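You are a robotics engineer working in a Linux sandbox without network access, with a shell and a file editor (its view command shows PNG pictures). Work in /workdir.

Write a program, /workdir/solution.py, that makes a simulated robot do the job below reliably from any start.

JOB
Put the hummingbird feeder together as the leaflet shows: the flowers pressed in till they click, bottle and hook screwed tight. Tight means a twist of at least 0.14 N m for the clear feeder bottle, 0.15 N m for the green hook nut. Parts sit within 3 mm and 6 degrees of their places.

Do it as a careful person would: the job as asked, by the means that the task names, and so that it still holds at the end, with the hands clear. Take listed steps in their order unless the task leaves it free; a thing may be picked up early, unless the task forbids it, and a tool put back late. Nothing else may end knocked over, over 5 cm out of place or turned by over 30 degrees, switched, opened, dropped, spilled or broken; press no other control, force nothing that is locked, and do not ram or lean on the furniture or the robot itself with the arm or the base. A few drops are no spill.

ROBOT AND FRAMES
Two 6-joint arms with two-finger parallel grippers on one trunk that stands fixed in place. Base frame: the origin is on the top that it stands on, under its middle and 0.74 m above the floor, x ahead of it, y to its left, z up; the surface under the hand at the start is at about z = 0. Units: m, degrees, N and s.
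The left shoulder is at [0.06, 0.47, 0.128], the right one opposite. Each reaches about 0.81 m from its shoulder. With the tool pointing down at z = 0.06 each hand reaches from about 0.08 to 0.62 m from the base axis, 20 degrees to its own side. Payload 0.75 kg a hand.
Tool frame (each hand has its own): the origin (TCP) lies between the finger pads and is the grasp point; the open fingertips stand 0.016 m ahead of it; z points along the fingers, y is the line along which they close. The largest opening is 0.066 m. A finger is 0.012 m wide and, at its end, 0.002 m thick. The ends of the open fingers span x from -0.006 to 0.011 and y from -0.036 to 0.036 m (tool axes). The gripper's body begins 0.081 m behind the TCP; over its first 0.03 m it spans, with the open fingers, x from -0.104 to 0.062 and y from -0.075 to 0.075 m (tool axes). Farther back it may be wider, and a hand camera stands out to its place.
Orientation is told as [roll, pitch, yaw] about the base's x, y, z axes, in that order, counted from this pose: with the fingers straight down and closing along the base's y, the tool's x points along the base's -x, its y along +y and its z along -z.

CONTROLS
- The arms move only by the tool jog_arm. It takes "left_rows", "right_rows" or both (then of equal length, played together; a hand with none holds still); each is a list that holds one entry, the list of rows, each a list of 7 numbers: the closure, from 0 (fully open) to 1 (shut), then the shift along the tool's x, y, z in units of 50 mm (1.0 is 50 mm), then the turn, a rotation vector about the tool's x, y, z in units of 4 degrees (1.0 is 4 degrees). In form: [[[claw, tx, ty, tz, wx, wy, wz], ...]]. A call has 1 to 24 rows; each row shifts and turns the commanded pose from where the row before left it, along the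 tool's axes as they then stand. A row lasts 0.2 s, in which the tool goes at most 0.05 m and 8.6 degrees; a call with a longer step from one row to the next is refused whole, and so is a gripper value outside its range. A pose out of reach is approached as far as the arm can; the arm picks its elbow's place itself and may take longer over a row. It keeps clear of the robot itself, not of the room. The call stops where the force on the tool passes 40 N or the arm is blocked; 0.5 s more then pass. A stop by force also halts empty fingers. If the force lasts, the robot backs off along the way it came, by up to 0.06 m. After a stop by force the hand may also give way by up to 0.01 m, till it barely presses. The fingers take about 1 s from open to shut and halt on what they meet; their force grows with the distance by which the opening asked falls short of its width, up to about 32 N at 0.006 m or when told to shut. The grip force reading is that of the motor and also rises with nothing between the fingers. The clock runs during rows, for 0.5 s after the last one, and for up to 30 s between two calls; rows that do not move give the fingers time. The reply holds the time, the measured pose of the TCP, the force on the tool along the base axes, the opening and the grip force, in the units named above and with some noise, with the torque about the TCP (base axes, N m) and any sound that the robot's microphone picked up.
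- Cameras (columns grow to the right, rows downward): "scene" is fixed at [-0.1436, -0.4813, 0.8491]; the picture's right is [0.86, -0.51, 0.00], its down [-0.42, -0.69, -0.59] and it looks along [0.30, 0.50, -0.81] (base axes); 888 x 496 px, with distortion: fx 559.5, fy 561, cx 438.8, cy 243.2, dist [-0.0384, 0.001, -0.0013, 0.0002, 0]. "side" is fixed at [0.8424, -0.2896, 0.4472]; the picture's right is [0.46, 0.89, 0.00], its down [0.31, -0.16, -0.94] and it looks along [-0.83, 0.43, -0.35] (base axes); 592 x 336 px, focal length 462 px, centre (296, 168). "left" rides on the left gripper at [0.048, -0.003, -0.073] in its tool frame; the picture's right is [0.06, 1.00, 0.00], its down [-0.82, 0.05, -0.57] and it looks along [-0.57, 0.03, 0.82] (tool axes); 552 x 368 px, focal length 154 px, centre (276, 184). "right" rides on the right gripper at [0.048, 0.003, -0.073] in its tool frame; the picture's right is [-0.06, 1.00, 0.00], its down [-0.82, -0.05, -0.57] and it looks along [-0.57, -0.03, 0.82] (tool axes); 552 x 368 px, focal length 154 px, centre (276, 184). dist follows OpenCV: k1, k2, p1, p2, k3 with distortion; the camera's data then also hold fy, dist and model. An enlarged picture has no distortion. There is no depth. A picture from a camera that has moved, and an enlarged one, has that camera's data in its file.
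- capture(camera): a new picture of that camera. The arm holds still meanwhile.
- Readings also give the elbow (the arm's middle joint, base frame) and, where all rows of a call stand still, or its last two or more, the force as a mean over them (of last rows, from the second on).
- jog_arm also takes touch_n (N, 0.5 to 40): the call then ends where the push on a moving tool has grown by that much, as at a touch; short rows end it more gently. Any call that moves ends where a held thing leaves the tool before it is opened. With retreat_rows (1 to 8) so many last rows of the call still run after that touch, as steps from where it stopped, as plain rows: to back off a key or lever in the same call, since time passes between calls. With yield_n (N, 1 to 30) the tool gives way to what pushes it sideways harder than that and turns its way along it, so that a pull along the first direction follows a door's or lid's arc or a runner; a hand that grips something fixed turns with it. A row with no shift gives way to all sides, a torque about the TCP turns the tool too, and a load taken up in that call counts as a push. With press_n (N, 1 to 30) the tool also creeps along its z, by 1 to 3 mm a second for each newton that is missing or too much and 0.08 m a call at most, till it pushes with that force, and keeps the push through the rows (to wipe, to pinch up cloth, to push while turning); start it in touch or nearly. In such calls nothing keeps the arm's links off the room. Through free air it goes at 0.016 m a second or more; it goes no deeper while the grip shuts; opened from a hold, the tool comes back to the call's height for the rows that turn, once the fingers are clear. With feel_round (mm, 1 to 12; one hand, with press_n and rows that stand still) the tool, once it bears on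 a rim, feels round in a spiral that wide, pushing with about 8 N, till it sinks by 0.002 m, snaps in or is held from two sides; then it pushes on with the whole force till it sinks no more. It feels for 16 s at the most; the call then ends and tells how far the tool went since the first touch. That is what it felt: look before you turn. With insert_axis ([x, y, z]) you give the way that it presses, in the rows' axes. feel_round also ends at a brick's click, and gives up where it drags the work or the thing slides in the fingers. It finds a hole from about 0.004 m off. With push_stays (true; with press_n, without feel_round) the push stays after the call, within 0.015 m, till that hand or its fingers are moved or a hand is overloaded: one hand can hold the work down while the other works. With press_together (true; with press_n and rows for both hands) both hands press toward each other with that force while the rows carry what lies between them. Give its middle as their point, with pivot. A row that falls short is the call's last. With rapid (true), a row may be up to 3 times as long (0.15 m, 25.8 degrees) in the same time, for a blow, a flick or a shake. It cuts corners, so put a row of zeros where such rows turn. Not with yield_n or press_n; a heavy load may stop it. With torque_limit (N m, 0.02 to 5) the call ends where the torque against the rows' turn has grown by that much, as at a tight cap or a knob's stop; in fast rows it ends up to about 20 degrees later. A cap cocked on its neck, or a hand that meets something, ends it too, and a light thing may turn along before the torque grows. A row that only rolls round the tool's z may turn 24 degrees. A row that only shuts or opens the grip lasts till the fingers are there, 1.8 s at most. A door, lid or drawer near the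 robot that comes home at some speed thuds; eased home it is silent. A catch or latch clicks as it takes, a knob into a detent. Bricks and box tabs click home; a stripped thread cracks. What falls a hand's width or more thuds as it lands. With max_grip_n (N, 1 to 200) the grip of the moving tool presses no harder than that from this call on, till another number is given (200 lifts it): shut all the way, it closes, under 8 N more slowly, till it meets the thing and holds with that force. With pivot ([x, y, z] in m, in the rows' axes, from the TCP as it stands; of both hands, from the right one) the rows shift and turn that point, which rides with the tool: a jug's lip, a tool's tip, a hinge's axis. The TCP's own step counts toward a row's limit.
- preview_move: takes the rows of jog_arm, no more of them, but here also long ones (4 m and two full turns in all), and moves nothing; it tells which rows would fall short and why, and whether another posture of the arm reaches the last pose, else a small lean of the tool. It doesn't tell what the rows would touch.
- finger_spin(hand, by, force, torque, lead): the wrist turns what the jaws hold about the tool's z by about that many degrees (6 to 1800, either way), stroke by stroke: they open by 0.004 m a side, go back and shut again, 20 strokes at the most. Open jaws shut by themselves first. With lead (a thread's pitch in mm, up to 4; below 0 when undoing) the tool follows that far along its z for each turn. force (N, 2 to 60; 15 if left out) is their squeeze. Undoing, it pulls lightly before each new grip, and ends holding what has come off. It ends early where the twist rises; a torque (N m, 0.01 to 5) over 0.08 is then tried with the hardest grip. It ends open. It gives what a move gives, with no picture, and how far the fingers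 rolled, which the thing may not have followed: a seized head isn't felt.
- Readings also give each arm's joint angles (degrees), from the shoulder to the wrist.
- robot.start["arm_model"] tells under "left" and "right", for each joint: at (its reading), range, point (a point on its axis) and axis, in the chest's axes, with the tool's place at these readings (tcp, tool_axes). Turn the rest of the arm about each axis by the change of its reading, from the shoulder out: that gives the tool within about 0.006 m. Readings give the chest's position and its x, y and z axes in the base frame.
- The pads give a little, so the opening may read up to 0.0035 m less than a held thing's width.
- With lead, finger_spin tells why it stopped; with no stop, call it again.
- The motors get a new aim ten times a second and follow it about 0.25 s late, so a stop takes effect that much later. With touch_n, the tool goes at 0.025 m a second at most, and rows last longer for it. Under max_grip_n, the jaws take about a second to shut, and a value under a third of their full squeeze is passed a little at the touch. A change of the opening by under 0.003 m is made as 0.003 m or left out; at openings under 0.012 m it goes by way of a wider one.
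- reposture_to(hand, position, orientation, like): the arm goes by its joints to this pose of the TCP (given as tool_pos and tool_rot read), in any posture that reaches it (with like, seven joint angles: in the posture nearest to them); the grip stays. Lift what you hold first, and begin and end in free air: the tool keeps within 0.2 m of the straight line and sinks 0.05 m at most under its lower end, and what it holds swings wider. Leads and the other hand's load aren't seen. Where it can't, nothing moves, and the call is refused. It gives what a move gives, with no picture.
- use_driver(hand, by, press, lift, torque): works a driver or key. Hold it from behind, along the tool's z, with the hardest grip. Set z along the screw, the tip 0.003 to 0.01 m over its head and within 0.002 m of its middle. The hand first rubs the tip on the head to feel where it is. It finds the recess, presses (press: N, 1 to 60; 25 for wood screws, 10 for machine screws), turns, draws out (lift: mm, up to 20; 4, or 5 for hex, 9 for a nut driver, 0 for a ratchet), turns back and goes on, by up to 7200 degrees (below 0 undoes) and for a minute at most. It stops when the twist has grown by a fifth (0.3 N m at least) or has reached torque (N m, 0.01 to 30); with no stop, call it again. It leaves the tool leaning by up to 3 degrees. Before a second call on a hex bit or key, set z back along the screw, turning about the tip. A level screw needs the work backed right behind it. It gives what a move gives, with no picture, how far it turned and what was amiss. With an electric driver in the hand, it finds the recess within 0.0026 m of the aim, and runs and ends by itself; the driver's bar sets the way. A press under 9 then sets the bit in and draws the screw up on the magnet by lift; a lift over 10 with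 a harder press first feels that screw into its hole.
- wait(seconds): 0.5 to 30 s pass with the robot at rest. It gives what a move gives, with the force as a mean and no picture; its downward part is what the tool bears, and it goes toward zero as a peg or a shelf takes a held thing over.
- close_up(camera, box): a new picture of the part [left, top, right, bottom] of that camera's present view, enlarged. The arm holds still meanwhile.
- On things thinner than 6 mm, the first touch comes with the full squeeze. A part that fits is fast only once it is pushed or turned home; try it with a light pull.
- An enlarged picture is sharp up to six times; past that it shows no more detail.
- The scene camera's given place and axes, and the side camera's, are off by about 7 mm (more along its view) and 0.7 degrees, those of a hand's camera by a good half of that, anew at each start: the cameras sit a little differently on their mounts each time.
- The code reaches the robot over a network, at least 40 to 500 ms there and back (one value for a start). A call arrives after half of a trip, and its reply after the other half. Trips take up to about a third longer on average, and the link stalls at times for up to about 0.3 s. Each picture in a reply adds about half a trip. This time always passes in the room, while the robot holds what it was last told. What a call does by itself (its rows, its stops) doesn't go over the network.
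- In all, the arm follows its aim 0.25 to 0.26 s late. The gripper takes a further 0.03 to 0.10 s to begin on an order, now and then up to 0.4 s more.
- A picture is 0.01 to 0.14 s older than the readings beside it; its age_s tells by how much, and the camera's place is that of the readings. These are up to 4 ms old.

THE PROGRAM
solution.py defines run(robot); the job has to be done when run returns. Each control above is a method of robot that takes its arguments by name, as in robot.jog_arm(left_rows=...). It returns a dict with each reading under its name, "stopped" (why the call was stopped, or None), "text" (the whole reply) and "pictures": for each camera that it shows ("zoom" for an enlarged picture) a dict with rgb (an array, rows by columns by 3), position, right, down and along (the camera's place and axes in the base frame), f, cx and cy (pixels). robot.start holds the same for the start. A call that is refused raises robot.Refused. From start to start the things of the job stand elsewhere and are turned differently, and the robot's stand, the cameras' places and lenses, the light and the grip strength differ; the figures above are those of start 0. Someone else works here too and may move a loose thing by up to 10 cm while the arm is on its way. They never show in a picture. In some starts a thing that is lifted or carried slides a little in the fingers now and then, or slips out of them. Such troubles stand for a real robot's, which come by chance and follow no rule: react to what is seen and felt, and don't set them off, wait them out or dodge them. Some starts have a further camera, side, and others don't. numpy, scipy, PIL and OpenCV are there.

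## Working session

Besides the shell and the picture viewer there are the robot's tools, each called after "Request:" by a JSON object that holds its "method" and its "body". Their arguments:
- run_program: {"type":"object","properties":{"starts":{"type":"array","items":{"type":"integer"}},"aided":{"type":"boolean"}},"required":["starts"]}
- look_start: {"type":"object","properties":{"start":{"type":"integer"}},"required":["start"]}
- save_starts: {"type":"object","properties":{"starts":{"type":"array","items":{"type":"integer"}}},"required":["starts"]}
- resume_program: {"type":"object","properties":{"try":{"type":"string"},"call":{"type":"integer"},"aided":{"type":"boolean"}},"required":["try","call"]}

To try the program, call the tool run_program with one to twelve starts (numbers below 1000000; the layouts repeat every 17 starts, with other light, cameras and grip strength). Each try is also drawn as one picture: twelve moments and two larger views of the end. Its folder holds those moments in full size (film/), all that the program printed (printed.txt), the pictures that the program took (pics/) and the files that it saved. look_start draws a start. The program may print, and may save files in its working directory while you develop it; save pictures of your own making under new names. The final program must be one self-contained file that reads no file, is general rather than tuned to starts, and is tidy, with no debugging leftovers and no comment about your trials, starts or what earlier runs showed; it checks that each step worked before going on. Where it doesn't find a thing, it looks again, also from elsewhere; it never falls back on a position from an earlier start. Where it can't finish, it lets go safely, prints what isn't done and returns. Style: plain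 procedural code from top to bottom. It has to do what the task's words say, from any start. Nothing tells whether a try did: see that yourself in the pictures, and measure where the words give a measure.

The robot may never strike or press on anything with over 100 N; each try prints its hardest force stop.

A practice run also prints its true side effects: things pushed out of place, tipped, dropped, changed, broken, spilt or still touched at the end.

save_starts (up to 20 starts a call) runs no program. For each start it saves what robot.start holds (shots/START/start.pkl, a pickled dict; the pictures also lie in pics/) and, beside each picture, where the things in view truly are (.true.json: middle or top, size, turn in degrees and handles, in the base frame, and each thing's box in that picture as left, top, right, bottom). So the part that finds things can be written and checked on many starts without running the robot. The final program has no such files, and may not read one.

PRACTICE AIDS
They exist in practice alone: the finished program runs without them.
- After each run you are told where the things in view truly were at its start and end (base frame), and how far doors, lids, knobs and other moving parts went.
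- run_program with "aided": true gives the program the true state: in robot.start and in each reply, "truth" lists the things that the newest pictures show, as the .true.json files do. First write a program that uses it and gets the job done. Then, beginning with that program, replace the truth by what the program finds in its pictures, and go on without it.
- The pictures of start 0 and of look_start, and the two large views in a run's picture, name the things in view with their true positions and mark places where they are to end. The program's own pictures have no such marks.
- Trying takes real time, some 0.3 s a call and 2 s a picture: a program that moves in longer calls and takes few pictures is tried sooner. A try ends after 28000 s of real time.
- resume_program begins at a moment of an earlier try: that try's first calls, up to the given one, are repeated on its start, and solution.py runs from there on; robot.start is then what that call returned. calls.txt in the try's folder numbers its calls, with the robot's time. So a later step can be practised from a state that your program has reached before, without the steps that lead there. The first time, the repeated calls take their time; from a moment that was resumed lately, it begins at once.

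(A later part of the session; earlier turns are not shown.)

```bash
cd /workdir && cat src/00_head.py src/10_models.py src/20_vision.py
```

```text
import time

import cv2
import numpy as np
from scipy.spatial.transform import Rotation

MM = 0.001
UP = np.array([0.0, 0.0, 1.0])
DOWNWARD = np.diag([-1.0, 1.0, -1.0])
HANDS = ("left", "right")


# ---------------------------------------------------------------- geometry

def turn(vector):
    """Rotation matrix of a rotation vector in radians."""
    return Rotation.from_rotvec(vector).as_matrix()


def turn_of(matrix):
    return Rotation.from_matrix(matrix).as_rotvec()


def spin(degrees):
    return turn(UP * np.radians(degrees))


def unit(v):
    return v / np.maximum(np.linalg.norm(v, axis=-1, keepdims=True), 1e-12)


def size(v):
    return float(np.linalg.norm(v))


def swing(a, b):
    """Shortest rotation that takes direction a to direction b."""
    axis = np.cross(a, b)
    return turn(unit(axis) * np.arctan2(size(axis), float(np.dot(a, b))))


def angle_between(a, b):
    return float(np.degrees(np.arctan2(size(np.cross(a, b)), np.dot(a, b))))


def heading(v):
    return float(np.degrees(np.arctan2(v[1], v[0])))


def bearing(degrees):
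    return spin(degrees)[:, 0]


def wrap(degrees, period=360.0):
    return (degrees + period / 2) % period - period / 2


def pose(position=(0.0, 0.0, 0.0), rotation=None):
    t = np.eye(4)
    t[:3, 3] = position
    if rotation is not None:
        t[:3, :3] = rotation
    return t


def inverse(t):
    return pose(-t[:3, :3].T @ t[:3, 3], t[:3, :3].T)


def place(t, points):
    return np.asarray(points, float) @ t[:3, :3].T + t[:3, 3]


def shifted(t, by):
    return pose(t[:3, 3] + by, t[:3, :3])


def difference(a, b):
    """The shift and turn that take pose a to pose b."""
    return np.r_[b[:3, 3] - a[:3, 3], turn_of(b[:3, :3] @ a[:3, :3].T)]


def yaw_of(t):
    return heading((swing(t[:3, 2], UP) @ t[:3, :3])[:, 0])


def upright(t):
    return pose(t[:3, 3], spin(yaw_of(t)))


# ---------------------------------------------------------------- the parts' shapes, in millimetres
#
# An edge is a point, its tangent, the signed radius of the tube that it outlines, and its kind.
# A solid is an upright tube: x, y, foot, top, outer and inner radius.
# A mark is a circle on which a colour is expected (weight over 0) or not expected: colour, radius, height, weight.

STEP, RED_LINE, SEEN_THROUGH = 0, 1, 2


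def rim(radius, z, count, x=0.0, y=0.0, tube=0.0, arc=(0.0, 360.0), kind=STEP):
    angles = np.radians(np.linspace(*arc, count, endpoint=False) + 1.0)
    return [[x + radius * np.cos(a), y + radius * np.sin(a), z, -np.sin(a), np.cos(a), 0.0, side, kind]
            for a in angles for side in {tube, -tube}]


def rod(a, b, radius, count):
    a, b = np.array(a, float), np.array(b, float)
    return [[*(a + (b - a) * (k + 0.5) / count), *unit(b - a), side, STEP]
            for k in range(count) for side in {radius, -radius}]


def shape_of(name, edges, solids, marks, **facts):
    return {"name": name, "edges": np.array(edges, float) * [MM, MM, MM, 1, 1, 1, MM, 1],
            "solids": np.array(solids, float) * MM, "marks": marks, "colour": marks[0][0], **facts}


def dish_shape():
    edges = (rim(58, 0, 100) + rim(58, 6, 100) + rim(54, 23, 100) + rim(51, 26, 100) + rim(18, 40, 50)
             + rim(14.65, 40, 50) + rim(18, 26, 40) + rod((0, 0, 6), (0, 0, 23), 54, 6) + rod((0, 0, 26), (0, 0, 40), 18, 5))
    solids = [(0, 0, 0, 6, 58, -1), (0, 0, 0, 23, 54, -1), (0, 0, 0, 26, 51, -1), (0, 0, 0, 40, 18, 14.65)]
    for x, y, _ in SOCKETS / MM:
        edges += rim(7.5, 35, 24, x, y) + rim(4.7, 35, 20, x, y) + rim(7.5, 26, 20, x, y) + rod((x, y, 26), (x, y, 35), 7.5, 3)
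        solids.append((x, y, 0, 35, 7.5, 4.7))
    marks = [("red", 26, 26, 0.4), ("red", 47, 22, 0.6), ("red", 74, 12, -0.7), ("pale", 74, 12, -0.5)]
    return shape_of("dish", edges, solids, marks, period=90, yaw_step=3, rest=0.0, level=(0.3, 0.7 * MM))


def ring_shape():
    edges = rim(58.6, 14, 100) + rim(55.7, 14, 100) + rim(58.6, 0, 100) + rim(55.7, 0, 100) + rim(79, 3.1, 100, tube=3.0)
    for k in range(4):
        edges += rod(bearing(90 * k) * 61 + UP * 3, bearing(90 * k) * 74 + UP * 3, 2.6, 9)
    solids = [(0, 0, 0, 14, 58.6, 55.7), (0, 0, 1.0, 5.2, 81.3, 76.7)]
    marks = [("green", 57, 10, 0.6), ("green", 79, 4, 0.6), ("green", 38, 0, -0.6), ("green", 95, 0, -0.6)]
    return shape_of("ring", edges, solids, marks, period=90, yaw_step=1.8, rest=0.0, level=(0.4, 1.0 * MM))


def flower_shape():
    edges = rim(4.0, 17, 24) + rim(1.8, 17, 12) + rim(4.4, 15.3, 24)
    solids = [(0, 0, 8, 17, 4.0, 1.8), (0, 0, 8, 15.3, 8.5, -1)]
    for angle in range(0, 360, 72):
        x, y, _ = bearing(angle) * 8.5
        arc = (angle - 90, angle + 90)
        edges += rim(5.5, 15.3, 18, x, y, arc=arc) + rim(5.5, 8, 18, x, y, arc=arc) + rod((x, y, 8), (x, y, 15.3), 5.5, 4)
        solids.append((x, y, 8, 15.3, 5.5, -1))
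    marks = [("yellow", 9, 14, 1.0), ("yellow", 23, 11, -0.8), ("pale", 23, 11, -0.4)]
    return shape_of("flower", edges, solids, marks, period=72, yaw_step=6, rest=0.010, level=(None, 2.0 * MM))


def bottle_shape():
    edges = (rim(26, 127.4, 80) + rim(22, 133.4, 60) + rim(26, 35, 50) + rim(3.2, 160, 20)
             + rod((0, 0, 35), (0, 0, 127.4), 26, 25) + rod((0, 0, 135), (0, 0, 159), 3.95, 10))
    for z in (55, 85, 115):
        edges += rim(26.2, z, 90, kind=RED_LINE)
    solids = [(0, 0, 35, 127.4, 26, -1), (0, 0, 20, 133.4, 22, -1), (0, 0, 0, 30, 14, -1), (0, 0, 0, 160, 3.95, -1)]
    marks = [("pale", 15, 60, 0.3), ("pale", 15, 95, 0.3), ("pale", 15, 128, 0.4), ("pale", 46, 100, -0.8)]
    return shape_of("bottle", edges, solids, marks, period=0, rest=0.006, level=(0.8, 2.0 * MM))


def roof_shape():
    edges = (rim(61, 0, 150) + rim(26, 20, 40) + rim(11, 33.7, 40) + rim(11, 20, 40) + rim(4.3, 33.7, 24)
             + rod((0, 0, 20), (0, 0, 33.7), 11, 5))
    solids = [(0, 0, 0, 33.7, 11, 4.3)] + [(0, 0, -0.5, 2.5 * k + 0.01, 61 - 4.375 * k, 4.3) for k in range(9)]
    marks = [("red", 26, 20, 0.4), ("red", 52, 5, 0.6), ("red", 73, 2, -0.7), ("pale", 73, 2, -0.5)]
    return shape_of("roof", edges, solids, marks, period=0, rest=0.0, level=(0.5, 1.2 * MM))


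def nut_shape():
    edges = rim(12.5, 0, 50) + rim(12.5, 15, 50) + rim(8, 19, 30) + rod((0, 0, 0), (0, 0, 15), 12.5, 8)
    solids = [(0, 0, 0, 15, 12.5, -1), (0, 0, 0, 19, 8, -1)]
    for a in np.radians(np.linspace(-10, 200, 24)):
        edges += [[10.8 * np.cos(a), 0, 38 + 10.8 * np.sin(a), -np.sin(a), 0, np.cos(a), side, STEP] for side in (2.3, -2.3)]
    for a in np.radians(np.linspace(-15, 250, 30)):
        solids.append((10.8 * np.cos(a), 0, 36.5 + 10.8 * np.sin(a), 39.5 + 10.8 * np.sin(a), 1.7, -1))
    marks = [("green", 4, 14, 0.4), ("green", 9, 9, 0.6), ("green", 30, 6, -1.0), ("pale", 30, 6, -0.6)]
    return shape_of("nut", edges, solids, marks, period=180, yaw_step=7.5, rest=0.0, level=(None, 2.0 * MM))


SOCKETS = np.array([bearing(45 + 90 * k) * 39 + UP * 35 for k in range(4)]) * MM
DISH, RING, FLOWER, BOTTLE, ROOF, NUT = (dish_shape(), ring_shape(), flower_shape(), bottle_shape(), roof_shape(),
                                         nut_shape())
SHAPES = {shape["name"]: shape for shape in (DISH, RING, FLOWER, BOTTLE, ROOF, NUT)}

# ---------------------------------------------------------------- pictures

def camera_of(picture):
    axes = np.array([picture["right"], picture["down"], picture["along"]], float).T
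    return pose(picture["position"], Rotation.from_matrix(axes).as_matrix())


def view_of(picture, camera, balance=1.0):
    """A picture with its camera's pose (x right, y down, z along)."""
    rgb = cv2.GaussianBlur(picture["rgb"].astype(np.float32), (0, 0), 0.8)
    return {"camera": camera, "rgb": np.float32(rgb * balance), "root": np.sqrt(rgb + 10), "colours": {},
            "focal": np.array([picture["f"], picture.get("fy", picture["f"])]),
            "centre": np.array([picture["cx"], picture["cy"]]) - 0.5, "hidden": np.zeros(rgb.shape[:2], np.float32),
            "k1": float(picture["dist"][0]) if picture.get("dist") is not None else 0.0}


def balance_of(picture):
    """Gains that take away the camera's colour cast, judged by the teal table top."""
    rgb = picture["rgb"].reshape(-1, 3).astype(float) + 1
    table = rgb[(rgb[:, 1:].min(1) > 1.15 * rgb[:, 0]) & (rgb[:, 2] > 0.8 * rgb[:, 1]) & (rgb[:, 1] > 40)]
    if len(table) < 0.03 * len(rgb):
        return np.ones(3)
    gains = np.array([0.63, 1.0, 1.11]) / np.median(table / table[:, 1:2], axis=0)
    return np.clip(gains ** [0.6, 1.0, 1.0], 0.75, 1.3)


def project(view, points):
    """Pixels and depths of points."""
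    p = place(inverse(view["camera"]), points)
    xy = p[..., :2] / np.maximum(p[..., 2:], 1e-3)
    xy = xy * (1 + view["k1"] * np.minimum((xy ** 2).sum(-1, keepdims=True), 2.0))
    return xy * view["focal"] + view["centre"], p[..., 2]


def ray(view, pixel):
    xy = (np.asarray(pixel, float) - view["centre"]) / view["focal"]
    xy = xy / (1 + view["k1"] * (xy ** 2).sum(-1, keepdims=True))
    return unit(np.concatenate([xy, np.ones(xy.shape[:-1] + (1,))], -1) @ view["camera"][:3, :3].T)


def at_height(view, pixel, z):
    eye, d = view["camera"][:3, 3], ray(view, pixel)
    return eye + d * ((z - eye[2]) / np.minimum(d[..., 2:], -1e-3))


def sample(image, pixels):
    flat = pixels.reshape(-1, 2).astype(np.float32)
    padded = np.concatenate([flat, np.zeros((-len(flat) % 512, 2), np.float32)]).reshape(-1, 512, 2)
    values = cv2.remap(image, padded, None, cv2.INTER_LINEAR, borderMode=cv2.BORDER_REPLICATE)
    return values.reshape((-1,) + image.shape[2:])[:len(flat)].reshape(pixels.shape[:-1] + image.shape[2:])


def inside(view, pixels, margin=2):
    h, w = view["rgb"].shape[:2]
    return (pixels >= margin).all(-1) & (pixels[..., 0] < w - 1 - margin) & (pixels[..., 1] < h - 1 - margin)


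def ramp(x, low, high):
    return np.clip((x - low) / (high - low), 0, 1)


def colour(view, name):
    """How much each pixel looks like that colour, from 0 to 1."""
    if name not in view["colours"]:
        r, g, b = np.moveaxis(view["rgb"], -1, 0)
        total = r + g + b + 20
        if name == "red":
            m = ramp((r - g) / total, 0.02, 0.14) * ramp((r - 2 * g + b) / np.maximum(r - g, 5), 0.35, 0.65)
        elif name == "green":
            m = ramp((g - b) / total, 0.0, 0.06) * ramp((g - r) / total, 0.03, 0.10)
        elif name == "yellow":
            m = ramp((g - b) / total, 0.135, 0.2) * ramp((r - g) / total, -0.07, -0.03)
        elif name == "orange":
            m = ramp((r - g) / total, 0.14, 0.20) * ramp((g - b) / total, 0.02, 0.07)
        elif name == "wood":
            m = ramp((r - b) / total, 0.08, 0.16) * ramp((g - b) / total, 0.03, 0.07)
        elif name == "table":
            m = ramp((b - r) / total, 0.04, 0.09) * ramp((g - r) / total, 0.03, 0.07) * ramp((g - b) / total, 0.06, 0.0)
        elif name == "pale":
            low, high = np.minimum(np.minimum(r, g), b), np.maximum(np.maximum(r, g), b)
            m = ramp(low / (high + 5), 0.66, 0.80) * ramp(low, 55, 85)
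        else:
            low, high = np.minimum(np.minimum(r, g), b), np.maximum(np.maximum(r, g), b)
            m = ramp(high, 75, 55) * ramp(high - low, 24, 14)
        view["colours"][name] = m.astype(np.float32)
    return view["colours"][name]


# ---------------------------------------------------------------- fitting a shape to a picture

def blocked(shape, eye, ends, shrink):
    """Which straight lines from the eye to the ends (in the shape's frame) pass through its solids."""
    x, y, z0, z1, outer, inner = shape["solids"].T
    d = ends - eye
    dz = np.where(np.abs(d[:, 2:]) < 1e-9, 1e-9, d[:, 2:])
    ta, tb = (z0 + shrink - eye[2]) / dz, (z1 - shrink - eye[2]) / dz
    t0, t1 = np.maximum(np.minimum(ta, tb), 0), np.minimum(np.maximum(ta, tb), 1)
    ox, oy, dx, dy = eye[0] - x, eye[1] - y, d[:, :1], d[:, 1:2]
    nearest = np.clip(-(ox * dx + oy * dy) / np.maximum(dx * dx + dy * dy, 1e-12), t0, np.maximum(t0, t1))
    least, first, last = [np.hypot(ox + dx * t, oy + dy * t) for t in (nearest, t0, t1)]
    return ((t1 > t0) & (least < outer - shrink) & (np.maximum(first, last) > inner + shrink)).any(1)


def outline(shape, where, view, others=()):
    """The edges that this view shows, in the shape's frame, and on which side of each the background lies."""
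    eye = place(inverse(where), view["camera"][:3, 3])
    middle, along, offset, kind = np.split(shape["edges"], [3, 6, 7], axis=1)
    across = unit(np.cross(along, middle - eye))
    points = middle + offset * across
    sight = unit(points - eye)
    seen = ~blocked(shape, eye, points - sight * 0.6 * MM, 0.3 * MM) | (kind[:, 0] == SEEN_THROUGH)
    seen &= np.linalg.norm(np.cross(along, sight), axis=1) > 0.25
    pixels, depth = project(view, place(where, points))
    seen &= inside(view, pixels, 3) & (depth > 0.01) & (sample(view["hidden"], pixels) < 0.5)
    for other, other_where in others:
        into = inverse(other_where) @ where
        seen &= ~blocked(other, place(into, eye), place(into, points - sight * 2 * MM), -0.7 * MM)
    points, along, across, sight, kind = [a[seen] for a in (points, along, across, sight, kind[:, 0])]
    solid = [blocked(shape, eye, points + sight * 0.3 + across * side * MM * (1 + 0.3 / size(eye)), 0.0) for side in (1, -1)]
    return {"points": points, "along": along, "across": across, "kind": kind,
            "side": (solid[1].astype(float) - solid[0]) * (kind == STEP)}


def edge_lines(view, where, edges):
    """Each edge's pixel, its normal in the picture and the pixels to a metre along that normal."""
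    pixels, ahead, beside = [project(view, place(where, edges["points"] + step * 1e-4))[0]
                             for step in (0.0, edges["along"], edges["across"])]
    normal = unit(ahead - pixels)[:, ::-1] * [-1, 1]
    scale = ((beside - pixels) * normal).sum(1) / 1e-4
    return pixels, normal * np.sign(scale)[:, None], np.abs(scale)


def nearest_edges(view, edges, pixels, normal, reach, tint=None):
    """How many pixels along its normal each edge seems to lie, and how clear it is there."""
    half = int(np.clip(np.ceil(reach.max()), 4, 40))
    steps = np.arange(-half - 1, half + 2)[None, :] * np.maximum(reach / half, 0.7)[:, None]
    line = pixels[:, None] + normal[:, None] * steps[..., None]
    beside = (normal[:, ::-1] * [-1, 1])[:, None] * 1.5
    profile = sum(sample(colour(view, tint) if tint else view["root"], line + beside * k) for k in (-1, 0, 1)) / 3
    if tint:
        strength = np.maximum((profile[:, :-2] - profile[:, 2:]) * edges["side"][:, None], 0) * 4
    else:
        redness = profile[:, 1:-1, 0] - profile[:, 1:-1, 1]
        strength = np.where(edges["kind"][:, None] == RED_LINE, (redness - redness.min(1, keepdims=True)) * 0.7,
                            np.linalg.norm(profile[:, :-2] - profile[:, 2:], axis=-1) * 1.6)
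    valid = inside(view, line[:, 2:-2]) & (sample(view["hidden"], line[:, 2:-2]) < 0.5)
    mid, before, after = strength[:, 1:-1], strength[:, :-2], strength[:, 2:]
    peak = (mid >= before) & (mid > after) & valid & (mid > 0.3)
    shift = 0.5 * (before - after) / np.minimum(before - 2 * mid + after, -1e-6)
    spots = steps[:, 2:-2] + np.clip(shift, -0.5, 0.5) * (steps[:, 1:2] - steps[:, :1])
    merit = peak * np.minimum(mid, 2.0) * np.exp(-2.0 * (spots / np.maximum(reach, 2.5)[:, None]) ** 2)
    best = (np.arange(len(pixels)), merit.argmax(1))
    return spots[best], np.minimum(mid[best], 1.0) * peak[best]


def nudge(where, step):
    return pose(where[:3, 3] + step[:3], turn(step[3:]) @ where[:3, :3])


def pull_onto_edges(view, where, edges, reach, prior, slack, tint=None):
    """Move a pose till the edges lie on the picture's. Returns it and the share of edges that match.

    slack tells how far the pose may be from the prior: metres along and degrees about the axes of the view's frame.
    """
    stiff = 1 / np.r_[slack[:3], np.radians(slack[3:])] ** 2
    for _ in range(4):
        pixels, normal, scale = edge_lines(view, where, edges)
        gap, clear = nearest_edges(view, edges, pixels, normal, reach * scale, tint)
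        slopes = np.stack([((project(view, place(nudge(where, e * 1e-5), edges["points"]))[0] - pixels) * normal).sum(1)
                           for e in np.eye(6)], 1) / 1e-5
        spread = np.maximum(0.35 * reach * scale, 0.7)
        step = np.zeros(6)
        for width in (2.5, 1.5, 1.0):
            weight = 0.1 * clear / (1 + ((gap - slopes @ step) / (spread * width)) ** 2) ** 2 / spread ** 2
            step = np.linalg.solve(slopes.T @ (slopes * weight[:, None]) + np.diag(stiff),
                                   slopes.T @ (gap * weight) + stiff * difference(where, prior))
        where = nudge(where, step)
    return where, float(np.mean((clear > 0.4) & (np.abs(gap - slopes @ step) < np.maximum(0.3 * MM * scale, 0.9))))


def fit(shape, where, view, reaches, slack, others=(), prior=None, by_colour=False):
    """Fit a shape to the picture, searching less and less far; by_colour uses only the outline of its colour."""
    prior, share = where if prior is None else prior, 0.0
    for reach in reaches:
        edges = outline(shape, where, view, others)
        if by_colour:
            edges = {key: value[edges["side"] != 0] for key, value in edges.items()}
        if len(edges["points"]) < 20:
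            return where, 0.0
        where, share = pull_onto_edges(view, where, edges, reach * MM, prior, slack, shape["colour"] if by_colour else None)
    return where, share


def edge_support(shape, where, view, others=()):
    """Mean clearness of the picture's edges right on the shape's edges."""
    edges = outline(shape, where, view, others)
    if len(edges["points"]) < 20:
        return 0.0
    pixels, normal, scale = edge_lines(view, where, edges)
    gap, clear = nearest_edges(view, edges, pixels, normal, 1.5 * MM * scale)
    return float(np.mean(clear * np.exp(-(gap / np.maximum(0.9 * MM * scale, 1.0)) ** 2)))


def fit_afresh(shape, where, view, slack, others=()):
    """Fit a shape whose place is known to a centimetre and whose yaw is not known."""
    rough = fit(shape, where, view, (10, 5), slack, others, by_colour=True)[0]
    if shape["period"]:
        turned = [rough @ pose(rotation=spin(a)) for a in np.arange(0, shape["period"], shape["yaw_step"])]
        if shape is FLOWER or shape is NUT:
            turned = [fit(shape, t, view, (3,), slack, others, by_colour=True)[0] for t in turned[::2]]
        rough = max(turned, key=lambda t: edge_support(shape, t, view, others))
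    prior = pose(where[:3, 3], swing(rough[:3, 2], where[:3, 2]) @ rough[:3, :3])
    return fit(shape, rough, view, (3, 1.5, 1), slack, others, prior)


def likely_places(shape, view, middle, reach, z, count=3):
    """The places on the level z round a middle where the picture's colours best suit the shape, with their scores."""
    pitch = 3 * MM if reach < 0.2 else 4 * MM
    steps = np.arange(-reach, reach + pitch / 2, pitch)
    grid = np.stack(np.broadcast_arrays(middle[0] + steps[:, None], middle[1] + steps[None, :], z), -1)
    score = np.zeros(grid.shape[:2], np.float32)
    for tint, radius, height, weight in shape["marks"]:
        pixels, depth = project(view, grid + UP * height * MM)
        shown = inside(view, pixels) & (depth > 0.02) & (sample(view["hidden"], pixels) < 0.5)
        circle = np.zeros((2 * int(radius * MM / pitch) + 5,) * 2, np.float32)
        distance = np.hypot(*(np.indices(circle.shape) - len(circle) // 2)) * pitch
        circle[:] = np.maximum(1 - np.abs(distance - radius * MM) / pitch, 0)
        found, counted = [cv2.filter2D(np.float32(a), -1, circle / circle.sum(), borderType=cv2.BORDER_CONSTANT)
                          for a in (sample(colour(view, tint), pixels) * shown, shown)]
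        score += weight * found / np.maximum(counted, 0.6)
    places = []
    for _ in range(count):
        at = np.unravel_index(score.argmax(), score.shape)
        places.append((float(score[at]), grid[at]))
        score[np.linalg.norm(grid - grid[at], axis=-1) < max(0.035, shape["solids"][:, 4].max())] = -1
    return places
```

```bash
cd /workdir && cat src/30_motion.py src/40_eye.py src/50_plan.py
```

```text
# ---------------------------------------------------------------- arms

JOINTS = [0, 1, 3, 4, 5, 6]
FRICTION_BAND = np.radians([0.17, 0.78, 0.25, 0.06, 0.08, 0.05])
STAYS_STUCK = np.array([1.0, 1.0, 0.3, 0.0, 0.0, 0.0])
STEP_SCATTER = np.radians([0.1, 0.14, 0.18, 0.08, 0.08, 0.08])
FULL_OPENING = 0.066
TIP = 0.016


class Trouble(Exception):
    """A step did not work."""


def new_arm(robot, hand):
    start = robot.start
    model = start["arm_model"][hand]
    chest = pose(start["chest position"], Rotation.from_matrix(np.array(start["chest axes"]).T).as_matrix())
    arm = {"robot": robot, "hand": hand, "grip": 0.0, "play": np.zeros(6), "held": None, "heard": "",
           "zero": np.radians(np.array(model["at"])[JOINTS]),
           "limits": np.radians(np.array(model["range"])[JOINTS]),
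           "axes": unit(np.array(model["axis"])[JOINTS]) @ chest[:3, :3].T,
           "points": place(chest, np.array(model["point"])[JOINTS]),
           "tool": chest @ pose(model["tcp"], Rotation.from_matrix(np.array(model["tool_axes"]).T).as_matrix()),
           "offsets": np.zeros(6), "doubt": np.diag(np.radians([0.7, 1.0, 1.2, 2.0, 2.0, 1.5]) ** 2)}
    arm["length"] = size(arm["points"][2] - arm["points"][1]) + size(arm["points"][4] - arm["points"][2])
    take_readings(arm, start)
    arm["given_mount"] = inverse(arm["read"]) @ camera_of(start["pictures"][hand])
    arm.update(mount=arm["given_mount"], levelled_at=arm["joints"], balance=balance_of(start["pictures"][hand]),
               wide=view_of(start["pictures"][hand], np.eye(4)))
    return arm


def chain(arm, joints):
    """The tool's pose and Jacobian at these joint angles."""
    t, axes, points = np.eye(4), [], []
    turns = Rotation.from_rotvec(arm["axes"] * (joints - arm["zero"])[:, None]).as_matrix()
    for axis, point, rotation in zip(arm["axes"], arm["points"], turns):
        axes.append(t[:3, :3] @ axis)
        points.append(place(t, point))
        t = t @ pose(point - rotation @ point, rotation)
    t = t @ arm["tool"]
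    return t, np.vstack([np.cross(axes, t[:3, 3] - np.array(points)).T, np.array(axes).T])


def joints_for(arm, goal, joints):
    for _ in range(30):
        t, jacobian = chain(arm, joints)
        step = np.linalg.solve(jacobian.T @ jacobian + 1e-7 * np.eye(6), jacobian.T @ difference(t, goal))
        joints = joints + step * min(1.0, 0.4 / max(np.abs(step).max(), 1e-9))
        if np.abs(step).max() < 1e-5:
            break
    return joints


def take_readings(arm, reply):
    hand = arm["hand"]
    rotation = Rotation.from_euler("xyz", reply[hand + "_tool_rot"], degrees=True).as_matrix() @ DOWNWARD
    arm["read"] = pose(reply[hand + "_tool_pos"], rotation)
    arm["joints"] = joints_for(arm, arm["read"], np.radians(np.array(reply[hand + "_joint angles"])[JOINTS]))
    arm["force"] = np.array(reply.get(hand + "_mean force", reply[hand + "_ft_force"]))
    arm["moment"] = np.array(reply[hand + "_moment"])
    arm["width"] = reply[hand + "_width"]


def true_pose(arm, joints=None):
    """Where the tool is, with the joints' offsets as far as they are known."""
    return chain(arm, (arm["joints"] if joints is None else joints) + arm["offsets"])[0]


def rows_through(poses, grip):
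    rows = []
    for a, b in zip(poses, poses[1:]):
        shift, rotation = (inverse(a) @ b)[:3, 3], turn_of((inverse(a) @ b)[:3, :3])
        count = int(max(size(shift) / 0.048, np.degrees(size(rotation)) / 8.4)) + 1
        for k in range(count):
            step = turn(-rotation * k / count) @ shift / count
            rows.append([float(x) for x in np.r_[grip, step / 0.05, np.degrees(rotation) / count / 4]])
    return rows


def jog(arm, rows, **options):
    """Play the rows. Returns the last reply."""
    for k in range(0, len(rows), 24):
        reply = arm["robot"].jog_arm(**{arm["hand"] + "_rows": [rows[k:k + 24]]}, **options)
        take_readings(arm, reply)
        arm["heard"] += reply["text"]
        if reply["stopped"]:
            break
    return reply


def still(arm, count=1):
    return [[float(arm["grip"]), 0.0, 0.0, 0.0, 0.0, 0.0, 0.0]] * count


def follow(arm, path, rest=2, **options):
    """Drive the joints along a path, each led by the width of its friction band."""
    before, play = arm["joints"], arm["play"]
    aims, previous = [before + play], before
    for joints in path:
        wanted = np.where(np.abs(joints - previous) > 1e-4, np.sign(joints - previous) * FRICTION_BAND, play * STAYS_STUCK)
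        if len(aims) == 1 and len(path) > 1 and np.abs(wanted - play).max() > 5e-3:
            aims.append(previous + wanted)
        play, previous = wanted, joints
        aims.append(joints + play)
    reply = jog(arm, rows_through([chain(arm, a)[0] for a in aims], arm["grip"]) + still(arm, rest), **options)
    left, far = aims[-1] - arm["joints"], ramp(np.degrees(np.abs(arm["joints"] - before).max()), 2.0, 8.0)
    arm["play"] = np.clip(left + far * (play - left), -FRICTION_BAND - 0.005, FRICTION_BAND + 0.005) * (not reply["stopped"])
    return reply


def straight_path(arm, goal, step, joints=None):
    """Joint angles along the straight way to a true pose; the wrist rolls the way that its range allows."""
    joints = arm["joints"] if joints is None else joints
    here = true_pose(arm, joints)
    lean = turn_of(swing(here[:3, 2], goal[:3, 2]))
    roll = heading((goal[:3, :3].T @ turn(lean) @ here[:3, :3])[0])
    best = None
    for angle in sorted((roll, roll - 360, roll + 360), key=abs)[:2]:
        count = int(max(1, np.ceil(size(goal[:3, 3] - here[:3, 3]) / step),
                        np.ceil(np.hypot(angle, np.degrees(size(lean))) / 6.8)))
        path, at = [], joints + arm["offsets"]
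        for t in np.arange(1, count + 1) / count:
            at = joints_for(arm, pose(here[:3, 3] + t * (goal[:3, 3] - here[:3, 3]),
                                      turn(lean * t) @ here[:3, :3] @ spin(angle * t)), at)
            path.append(at - arm["offsets"])
        excess = max(0.0, abs(path[-1][5]) - arm["limits"][5, 1] + 0.03)
        if best is None or excess < best[0]:
            best = (excess, path)
        if excess == 0:
            break
    return best[1]


def move(arm, goal, step=0.03, **options):
    return follow(arm, straight_path(arm, goal, step), **options)


def trim(arm, goal, point=(0.0, 0.0, TIP), flat=0.6 * MM, tall=1.2 * MM, tilt=1.0, tries=4):
    """Bring a point of the tool to its goal with as few and as fine joints as will do."""
    for attempt in range(tries + 1):
        here, jacobian = chain(arm, arm["joints"] + arm["offsets"])
        lever = here[:3, :3] @ np.array(point)
        error = difference(here, goal)
        error[:3] = place(goal, point) - place(here, point)
        done = size(error[:2]) < flat and abs(error[2]) < tall and np.degrees(size(error[3:])) < tilt * 1.3
        if done or attempt == tries:
            return done
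        jacobian[:3] += np.cross(jacobian[3:].T, lever).T
        weights = 1 / np.array([flat, flat, tall] + [np.radians(tilt)] * 3)
        slopes, error = jacobian * weights[:, None], error * weights
        best = None
        for pattern in range(1, 64):
            used = np.array([pattern >> k & 1 for k in range(6)], bool)
            step = np.zeros(6)
            step[used] = np.linalg.lstsq(slopes[:, used], error, rcond=None)[0]
            cost = size(slopes @ step - error) ** 2 + 0.5 * ((slopes * STEP_SCATTER)[:, used] ** 2).sum()
            if best is None or cost < best[0]:
                best = (cost, step)
        count = int(np.ceil(max(np.abs(best[1]).max() / 0.03, 1)))
        follow(arm, [arm["joints"] + best[1] * (k + 1) / count for k in range(count)])


def set_opening(arm, width, **options):
    arm["grip"] = float(np.clip(1 - width / FULL_OPENING, 0, 1))
    return jog(arm, still(arm), **options)


# ---------------------------------------------------------------- seeing with a hand's camera

HELD_SLACK = (3 * MM, 3 * MM, 3 * MM, 4.0, 4.0, 8.0)


def finger_corners(width, side):
    """Corners of a finger's pointed end and of its broad root, in the tool's frame."""
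    end = np.array([(-1.7, 0, 16), (8.5, 0, 16), (8.5, 1.4, 16), (17, 21.6, -29), (-17.5, 4, -29), (-17.5, 22, -29)])
    root = np.array([(17, 20, -28), (17, 55, -33), (17, 55, -55), (-17.5, 3, -29), (-17.5, 1, -68), (-40, 60, -50)])
    return [(corners * MM + [0, width / 2, 0]) * [1, side, 1] for corners in (end, root)]


def look(arm, around=None):
    """A new view from the hand's camera, enlarged round these points if any are given."""
    hand = arm["hand"]
    if around is None:
        picture = arm["robot"].capture(camera=hand)["pictures"][hand]
    else:
        pixels = project(arm["wide"], place(inverse(true_pose(arm) @ arm["mount"]), around))[0]
        picture = arm["robot"].close_up(camera=hand, box=box_round(arm["wide"], pixels))["pictures"]["zoom"]
    joints = joints_for(arm, camera_of(picture) @ inverse(arm["given_mount"]), arm["joints"])
    arm["play"] = np.clip(arm["play"] + arm["joints"] - joints, -FRICTION_BAND - 0.005, FRICTION_BAND + 0.005)
    arm["joints"] = joints
    view = view_of(picture, arm["mount"], arm["balance"])
    for corners in finger_corners(arm["width"], 1) + finger_corners(arm["width"], -1):
        cv2.fillConvexPoly(view["hidden"], cv2.convexHull(np.int32(np.clip(project(view, corners)[0], -5e3, 5e3))), 1.0)
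    view["hidden"] = cv2.dilate(view["hidden"], np.ones((3, 3)), iterations=int(1 + view["focal"][0] / 200))
    view["camera"] = true_pose(arm) @ arm["mount"]
    return view


def box_round(wide, pixels):
    """A box of the picture's own proportions that holds these pixels, as far as the picture does."""
    whole = np.array(wide["rgb"].shape[1::-1], float)
    low, high = np.clip(pixels.min(0), 0, whole), np.clip(pixels.max(0), 0, whole)
    half = whole / 2 * np.clip(((high - low) / whole).max(), 1 / 6, 0.95)
    middle = np.clip((low + high) / 2, half, whole - half)
    return [int(round(x)) for x in np.r_[middle - half, middle + half]]


def extent(shape, where, margin=6 * MM):
    """Points that enclose a part."""
    points = shape["edges"][::3, :3]
    return place(where, points + unit(points - points.mean(0)) * margin)


def finger_edges(width):
    rows = []
    for side in (1, -1):
        for a, b in (((-1.67, 0, 16), (8.44, 0, 16)), ((-1.67, 0, 16), (-12.2, 2.7, -14)),
                     ((8.44, 1.33, 16), (13.2, 12.6, -9))):
            a, b = [(np.array(p) * MM + [0, width / 2, 0]) * [1, side, 1] for p in (a, b)]
            rows += [np.r_[a + (b - a) * t, unit(b - a), np.array([0.003, side * (width / 2 + 0.005), 0.0])]
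                     for t in np.linspace(0.12, 0.88, 14)]
    return np.split(np.array(rows), 3, axis=1)


def find_mount(arm):
    """Find where the camera sits on the hand from where it sees the open fingertips."""
    points, along, core = finger_edges(arm["width"])
    view = look(arm, place(true_pose(arm), np.vstack([points + 0.008, points - 0.008])))
    view.update(camera=arm["given_mount"], hidden=view["hidden"] * 0)
    across = unit(np.cross(along, points - view["camera"][:3, 3]))
    across *= np.sign(((points - core) * across).sum(1, keepdims=True))
    steps = np.arange(-12, 12.1, 1.5) * MM
    shifts = np.stack(np.meshgrid(steps, steps, steps), -1).reshape(-1, 1, 3)
    light = view["root"].mean(-1)
    outer, inner = [sample(light, project(view, points + shifts + across * side * 1.3 * MM)[0]) for side in (1, -1)]
    where = pose(shifts[np.clip(outer - inner, -1, 2).mean(1).argmax(), 0])
    edges = {"points": points, "along": along, "across": across, "kind": np.zeros(len(points))}
    for reach in (2.5, 1.5, 0.8):
        where, share = pull_onto_edges(view, where, edges, reach * MM, np.eye(4), (0.01, 0.01, 0.01, 0.15, 0.15, 0.3))
    if share > 0.6:
        arm["mount"] = inverse(where) @ arm["given_mount"]
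    return share > 0.6


def level(arm, shape, where, height):
    """Learn the joints' offsets from a part that stands upright at a known height. Returns its corrected pose."""
    tool, jacobian = chain(arm, arm["joints"] + arm["offsets"])
    gone = np.abs(arm["joints"] - arm["levelled_at"])[:5].max()
    arm["doubt"] = arm["doubt"] + np.eye(6) * (np.radians(0.03) + 0.008 * gone) ** 2
    rise = jacobian[2] + np.cross(jacobian[3:].T, where[:3, 3] - tool[:3, 3])[:, 2]
    slopes = np.vstack([jacobian[3:5], rise])
    wrong = np.r_[turn_of(swing(where[:3, 2], UP))[:2], height - where[2, 3]]
    tilt_noise = np.radians(shape["level"][0] or 90.0)
    noise = np.diag([tilt_noise, tilt_noise, shape["level"][1]]) ** 2
    gain = arm["doubt"] @ slopes.T @ np.linalg.inv(slopes @ arm["doubt"] @ slopes.T + noise)
    arm.update(offsets=arm["offsets"] + gain @ wrong, doubt=arm["doubt"] - gain @ slopes @ arm["doubt"],
               levelled_at=arm["joints"])
    return true_pose(arm) @ inverse(tool) @ where


def slack_for(arm, shape, sideways):
    """How far a standing part may seem to be from where it is expected, by how well the arm is known."""
    jacobian = chain(arm, arm["joints"] + arm["offsets"])[1]
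    spread = np.sqrt(np.diag(jacobian @ arm["doubt"] @ jacobian.T))
    tilt = np.degrees(spread[3:5].max()) + (1.0 if shape["level"][0] else 0.3)
    return sideways, sideways, spread[2] + 3 * MM, tilt, tilt, 20.0


def held_parts(arm):
    return [(arm["held"][0], true_pose(arm) @ arm["held"][1])] if arm["held"] else []

# ---------------------------------------------------------------- keeping clear

PAD = np.array([3.4 * MM, 0.0, TIP])
TRUNK = [(0, 0, 0, 0.06, 0.05), (0, 0, 0, 0.11, 0.035)] + [
    (-0.305 * (z - 0.07), 0, z - 0.02, z + 0.02, 0.028) for z in np.arange(0.12, 0.6, 0.04)]
BULK = {"dish": [(0, 26, 58), (0, 40, 18)], "ring": [(0, 14, 59), (0, 7, 82)], "flower": [(0, 17, 14)],
        "bottle": [(0, 134, 26), (0, 160, 5)], "roof": [(0, 10, 61), (0, 20, 40), (0, 34, 11)],
        "nut": [(0, 19, 13), (0, 52, 13)]}


def hand_balls(width):
    """Balls that cover the hand, in the tool's frame: middle, radius and the room that each should have."""
    half = width / MM / 2
    finger = [(0.5, half + 1, 15, 1.5, 2), (6.5, half + 1, 15, 1.5, 2), (2, half + 3, 4, 6, 3), (1, half + 7, -10, 11, 5),
              (0, half + 12, -28, 16, 8), (0, half + 22, -52, 21, 10)]
    rail = [(x, y, -97, 17, 14) for x in (-14, 14) for y in (20, 59)]
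    body = [(50, 0, -76, 17, 14), (42, 0, -105, 20, 14), (-55, 0, -125, 30, 16), (-78, 0, -125, 32, 16),
            (0, 0, -140, 38, 16), (0, 0, -200, 48, 16)]
    half_hand = np.array(finger + rail, float)
    return np.vstack([half_hand, half_hand * [1, -1, 1, 1, 1], body]) * MM


def fitted_parts(cell, dish):
    return [(shape, dish @ seat) for shape, seat in cell["fitted"]]


def obstacles(cell, but=()):
    """What stands about, as upright cylinders: x, y, foot, top and radius."""
    rows = list(TRUNK)
    for arm in cell["arms"].values():
        x, y, _ = arm["points"][1]
        rows += [(x, y, 0, 0.03, 0.1), (x, y, 0, 0.17, 0.06)]
    standing = [(SHAPES[name], where) for name, where in cell["at"].items()]
    for shape, where in standing + (fitted_parts(cell, cell["at"]["dish"]) if "dish" in cell["at"] else []):
        if shape["name"] not in but:
            x, y, z = where[:3, 3]
            rows += [(x, y, z + low * MM, z + high * MM, radius * MM) for low, high, radius in BULK[shape["name"]]]
    return np.array(rows, float)


def crowding(balls, tool, cylinders):
    """By how far the worst placed ball lacks its room."""
    middles = place(tool, balls[:, :3])
    sideways = np.linalg.norm(middles[:, None, :2] - cylinders[:, :2], axis=-1) - cylinders[:, 4]
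    lengthways = np.maximum(cylinders[:, 2] - middles[:, 2:], middles[:, 2:] - cylinders[:, 3])
    gap = np.hypot(np.maximum(sideways, 0), np.maximum(lengthways, 0)) + np.minimum(np.maximum(sideways, lengthways), 0)
    gap = np.minimum(gap.min(1), np.where(balls[:, 3] > 0.01, middles[:, 2], 1.0))
    return float(max(0.0, (balls[:, 3] + balls[:, 4] - gap).max()))


def posture(arm, goal):
    """Joint angles for a true pose of the tool, and how hard the pose is on the arm (0 for easy)."""
    wrist = place(goal, (0, 0, -0.2)) - arm["points"][1]
    joints = np.radians([0.0, 10.0, 90.0, 0.0, 80.0, 0.0])
    joints[0] = np.radians(wrap(heading(wrist) - heading(chain(arm, joints)[0][:3, 3] - arm["points"][1]))) * arm["axes"][0, 2]
    tool, jacobian = chain(arm, joints)
    roll = heading((tool[:3, :3].T @ swing(goal[:3, 2], tool[:3, 2]) @ goal[:3, :3])[:, 0])
    joints[5] = np.radians(roll) * np.dot(jacobian[3:, 5], tool[:3, 2])
    joints = joints_for(arm, goal, joints) - arm["offsets"]
    joints[5] = wrap(joints[5], 2 * np.pi)
    room = np.degrees(np.minimum(joints - arm["limits"][:, 0], arm["limits"][:, 1] - joints))
    strain = np.maximum([8, 8, 8, 8, 8, 12] - room, 0).sum() + 0.15 * max(0.0, 45 - np.degrees(joints[2]))
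    return joints, strain + 500 * max(0.0, size(wrist) - arm["length"] + 0.004)


def easiest(arm, choices, width, cylinders, rise=0.0):
    """Of (cost, tool pose) choices, the index of the one with most room that the arm reaches well, also that much higher."""
    balls = hand_balls(width)
    costs = [cost + crowding(balls, tool, cylinders) / MM for cost, tool in choices]
    best = (np.inf, 0)
    for k in np.argsort(costs):
        if costs[k] >= best[0]:
            break
        joints, strain = posture(arm, choices[k][1])
        if rise:
            strain = max(strain, posture(arm, shifted(choices[k][1], UP * rise))[1])
        best = min(best, (costs[k] + strain + 0.3 * abs(joints[5] - arm["joints"][5]), k))
    return best[1]


def within_reach(arm, goal):
    """The pose, lowered till the arm reaches it."""
    wrist = place(goal, (0, 0, -0.2)) - arm["points"][1]
    highest = np.sqrt(max((arm["length"] - 0.005) ** 2 - size(wrist[:2]) ** 2, 0.0))
    return shifted(goal, UP * min(0.0, highest - wrist[2]))


def travel(cell, arm, goal, but=(), floor=0.075):
    """Go up, across and down to a pose in free air, with the hand and its load at least floor above the top."""
    balls, cylinders, here = hand_balls(arm["width"]), obstacles(cell, but), true_pose(arm)
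    if arm["held"]:
        load = place(arm["held"][1], arm["held"][0]["edges"][::7, :3])
        balls = np.vstack([balls, np.c_[load, np.zeros(len(load)), np.full(len(load), 0.012)]])
    best = None
    for detour, rise in [(d, r) for d in (0.0, 0.07, 0.14) for r in (0.0, 0.03, 0.06, 0.1, 0.14, 0.18)]:
        ends = [shifted(t, UP * max(0.0, floor + rise - (place(t, balls[:, :3])[:, 2] - balls[:, 3]).min()))
                for t in (here, goal)]
        ends = [t if t[2, 3] > low[2, 3] else low for t, low in zip([within_reach(arm, t) for t in ends], (here, goal))]
        between = pose((ends[0][:3, 3] + ends[1][:3, 3]) / 2 + [detour, 0, 0], ends[0][:3, :3])
        legs, joints = [], arm["joints"]
        for stop, step in zip([ends[0]] + [within_reach(arm, between)] * (detour > 0) + [ends[1], goal],
                              [0.02] + [0.035] * (1 + (detour > 0)) + [0.02]):
            if size(difference(true_pose(arm, joints), stop)) > 2 * MM:
                legs += straight_path(arm, stop, step, joints)
                joints = legs[-1]
        worst = max([crowding(balls + [0, 0, 0, 0, 0.008], true_pose(arm, q), cylinders) for q in legs], default=0.0)
        worst -= max(crowding(balls + [0, 0, 0, 0, 0.008], t, cylinders) for t in (here, goal))
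        if best is None or worst < best[0] - MM:
            best = (worst, legs)
        if worst < MM:
            break
    if best[1] and follow(arm, best[1])["stopped"] and size(true_pose(arm)[:3, 3] - goal[:3, 3]) > 0.02:
        raise Trouble(f"the {arm['hand']} arm was stopped on its way")


def tilted(yaw, lean):
    """The tool's orientation at a yaw, its body leaning by so many degrees toward the side of its camera."""
    return spin(yaw) @ DOWNWARD @ turn([0.0, -np.radians(lean), 0.0])


def park(cell, arm):
    side = np.sign(arm["points"][1, 1])
    travel(cell, arm, pose((0.2, 0.36 * side, 0.28), tilted(-20 * side, 0)), floor=0.2)
```

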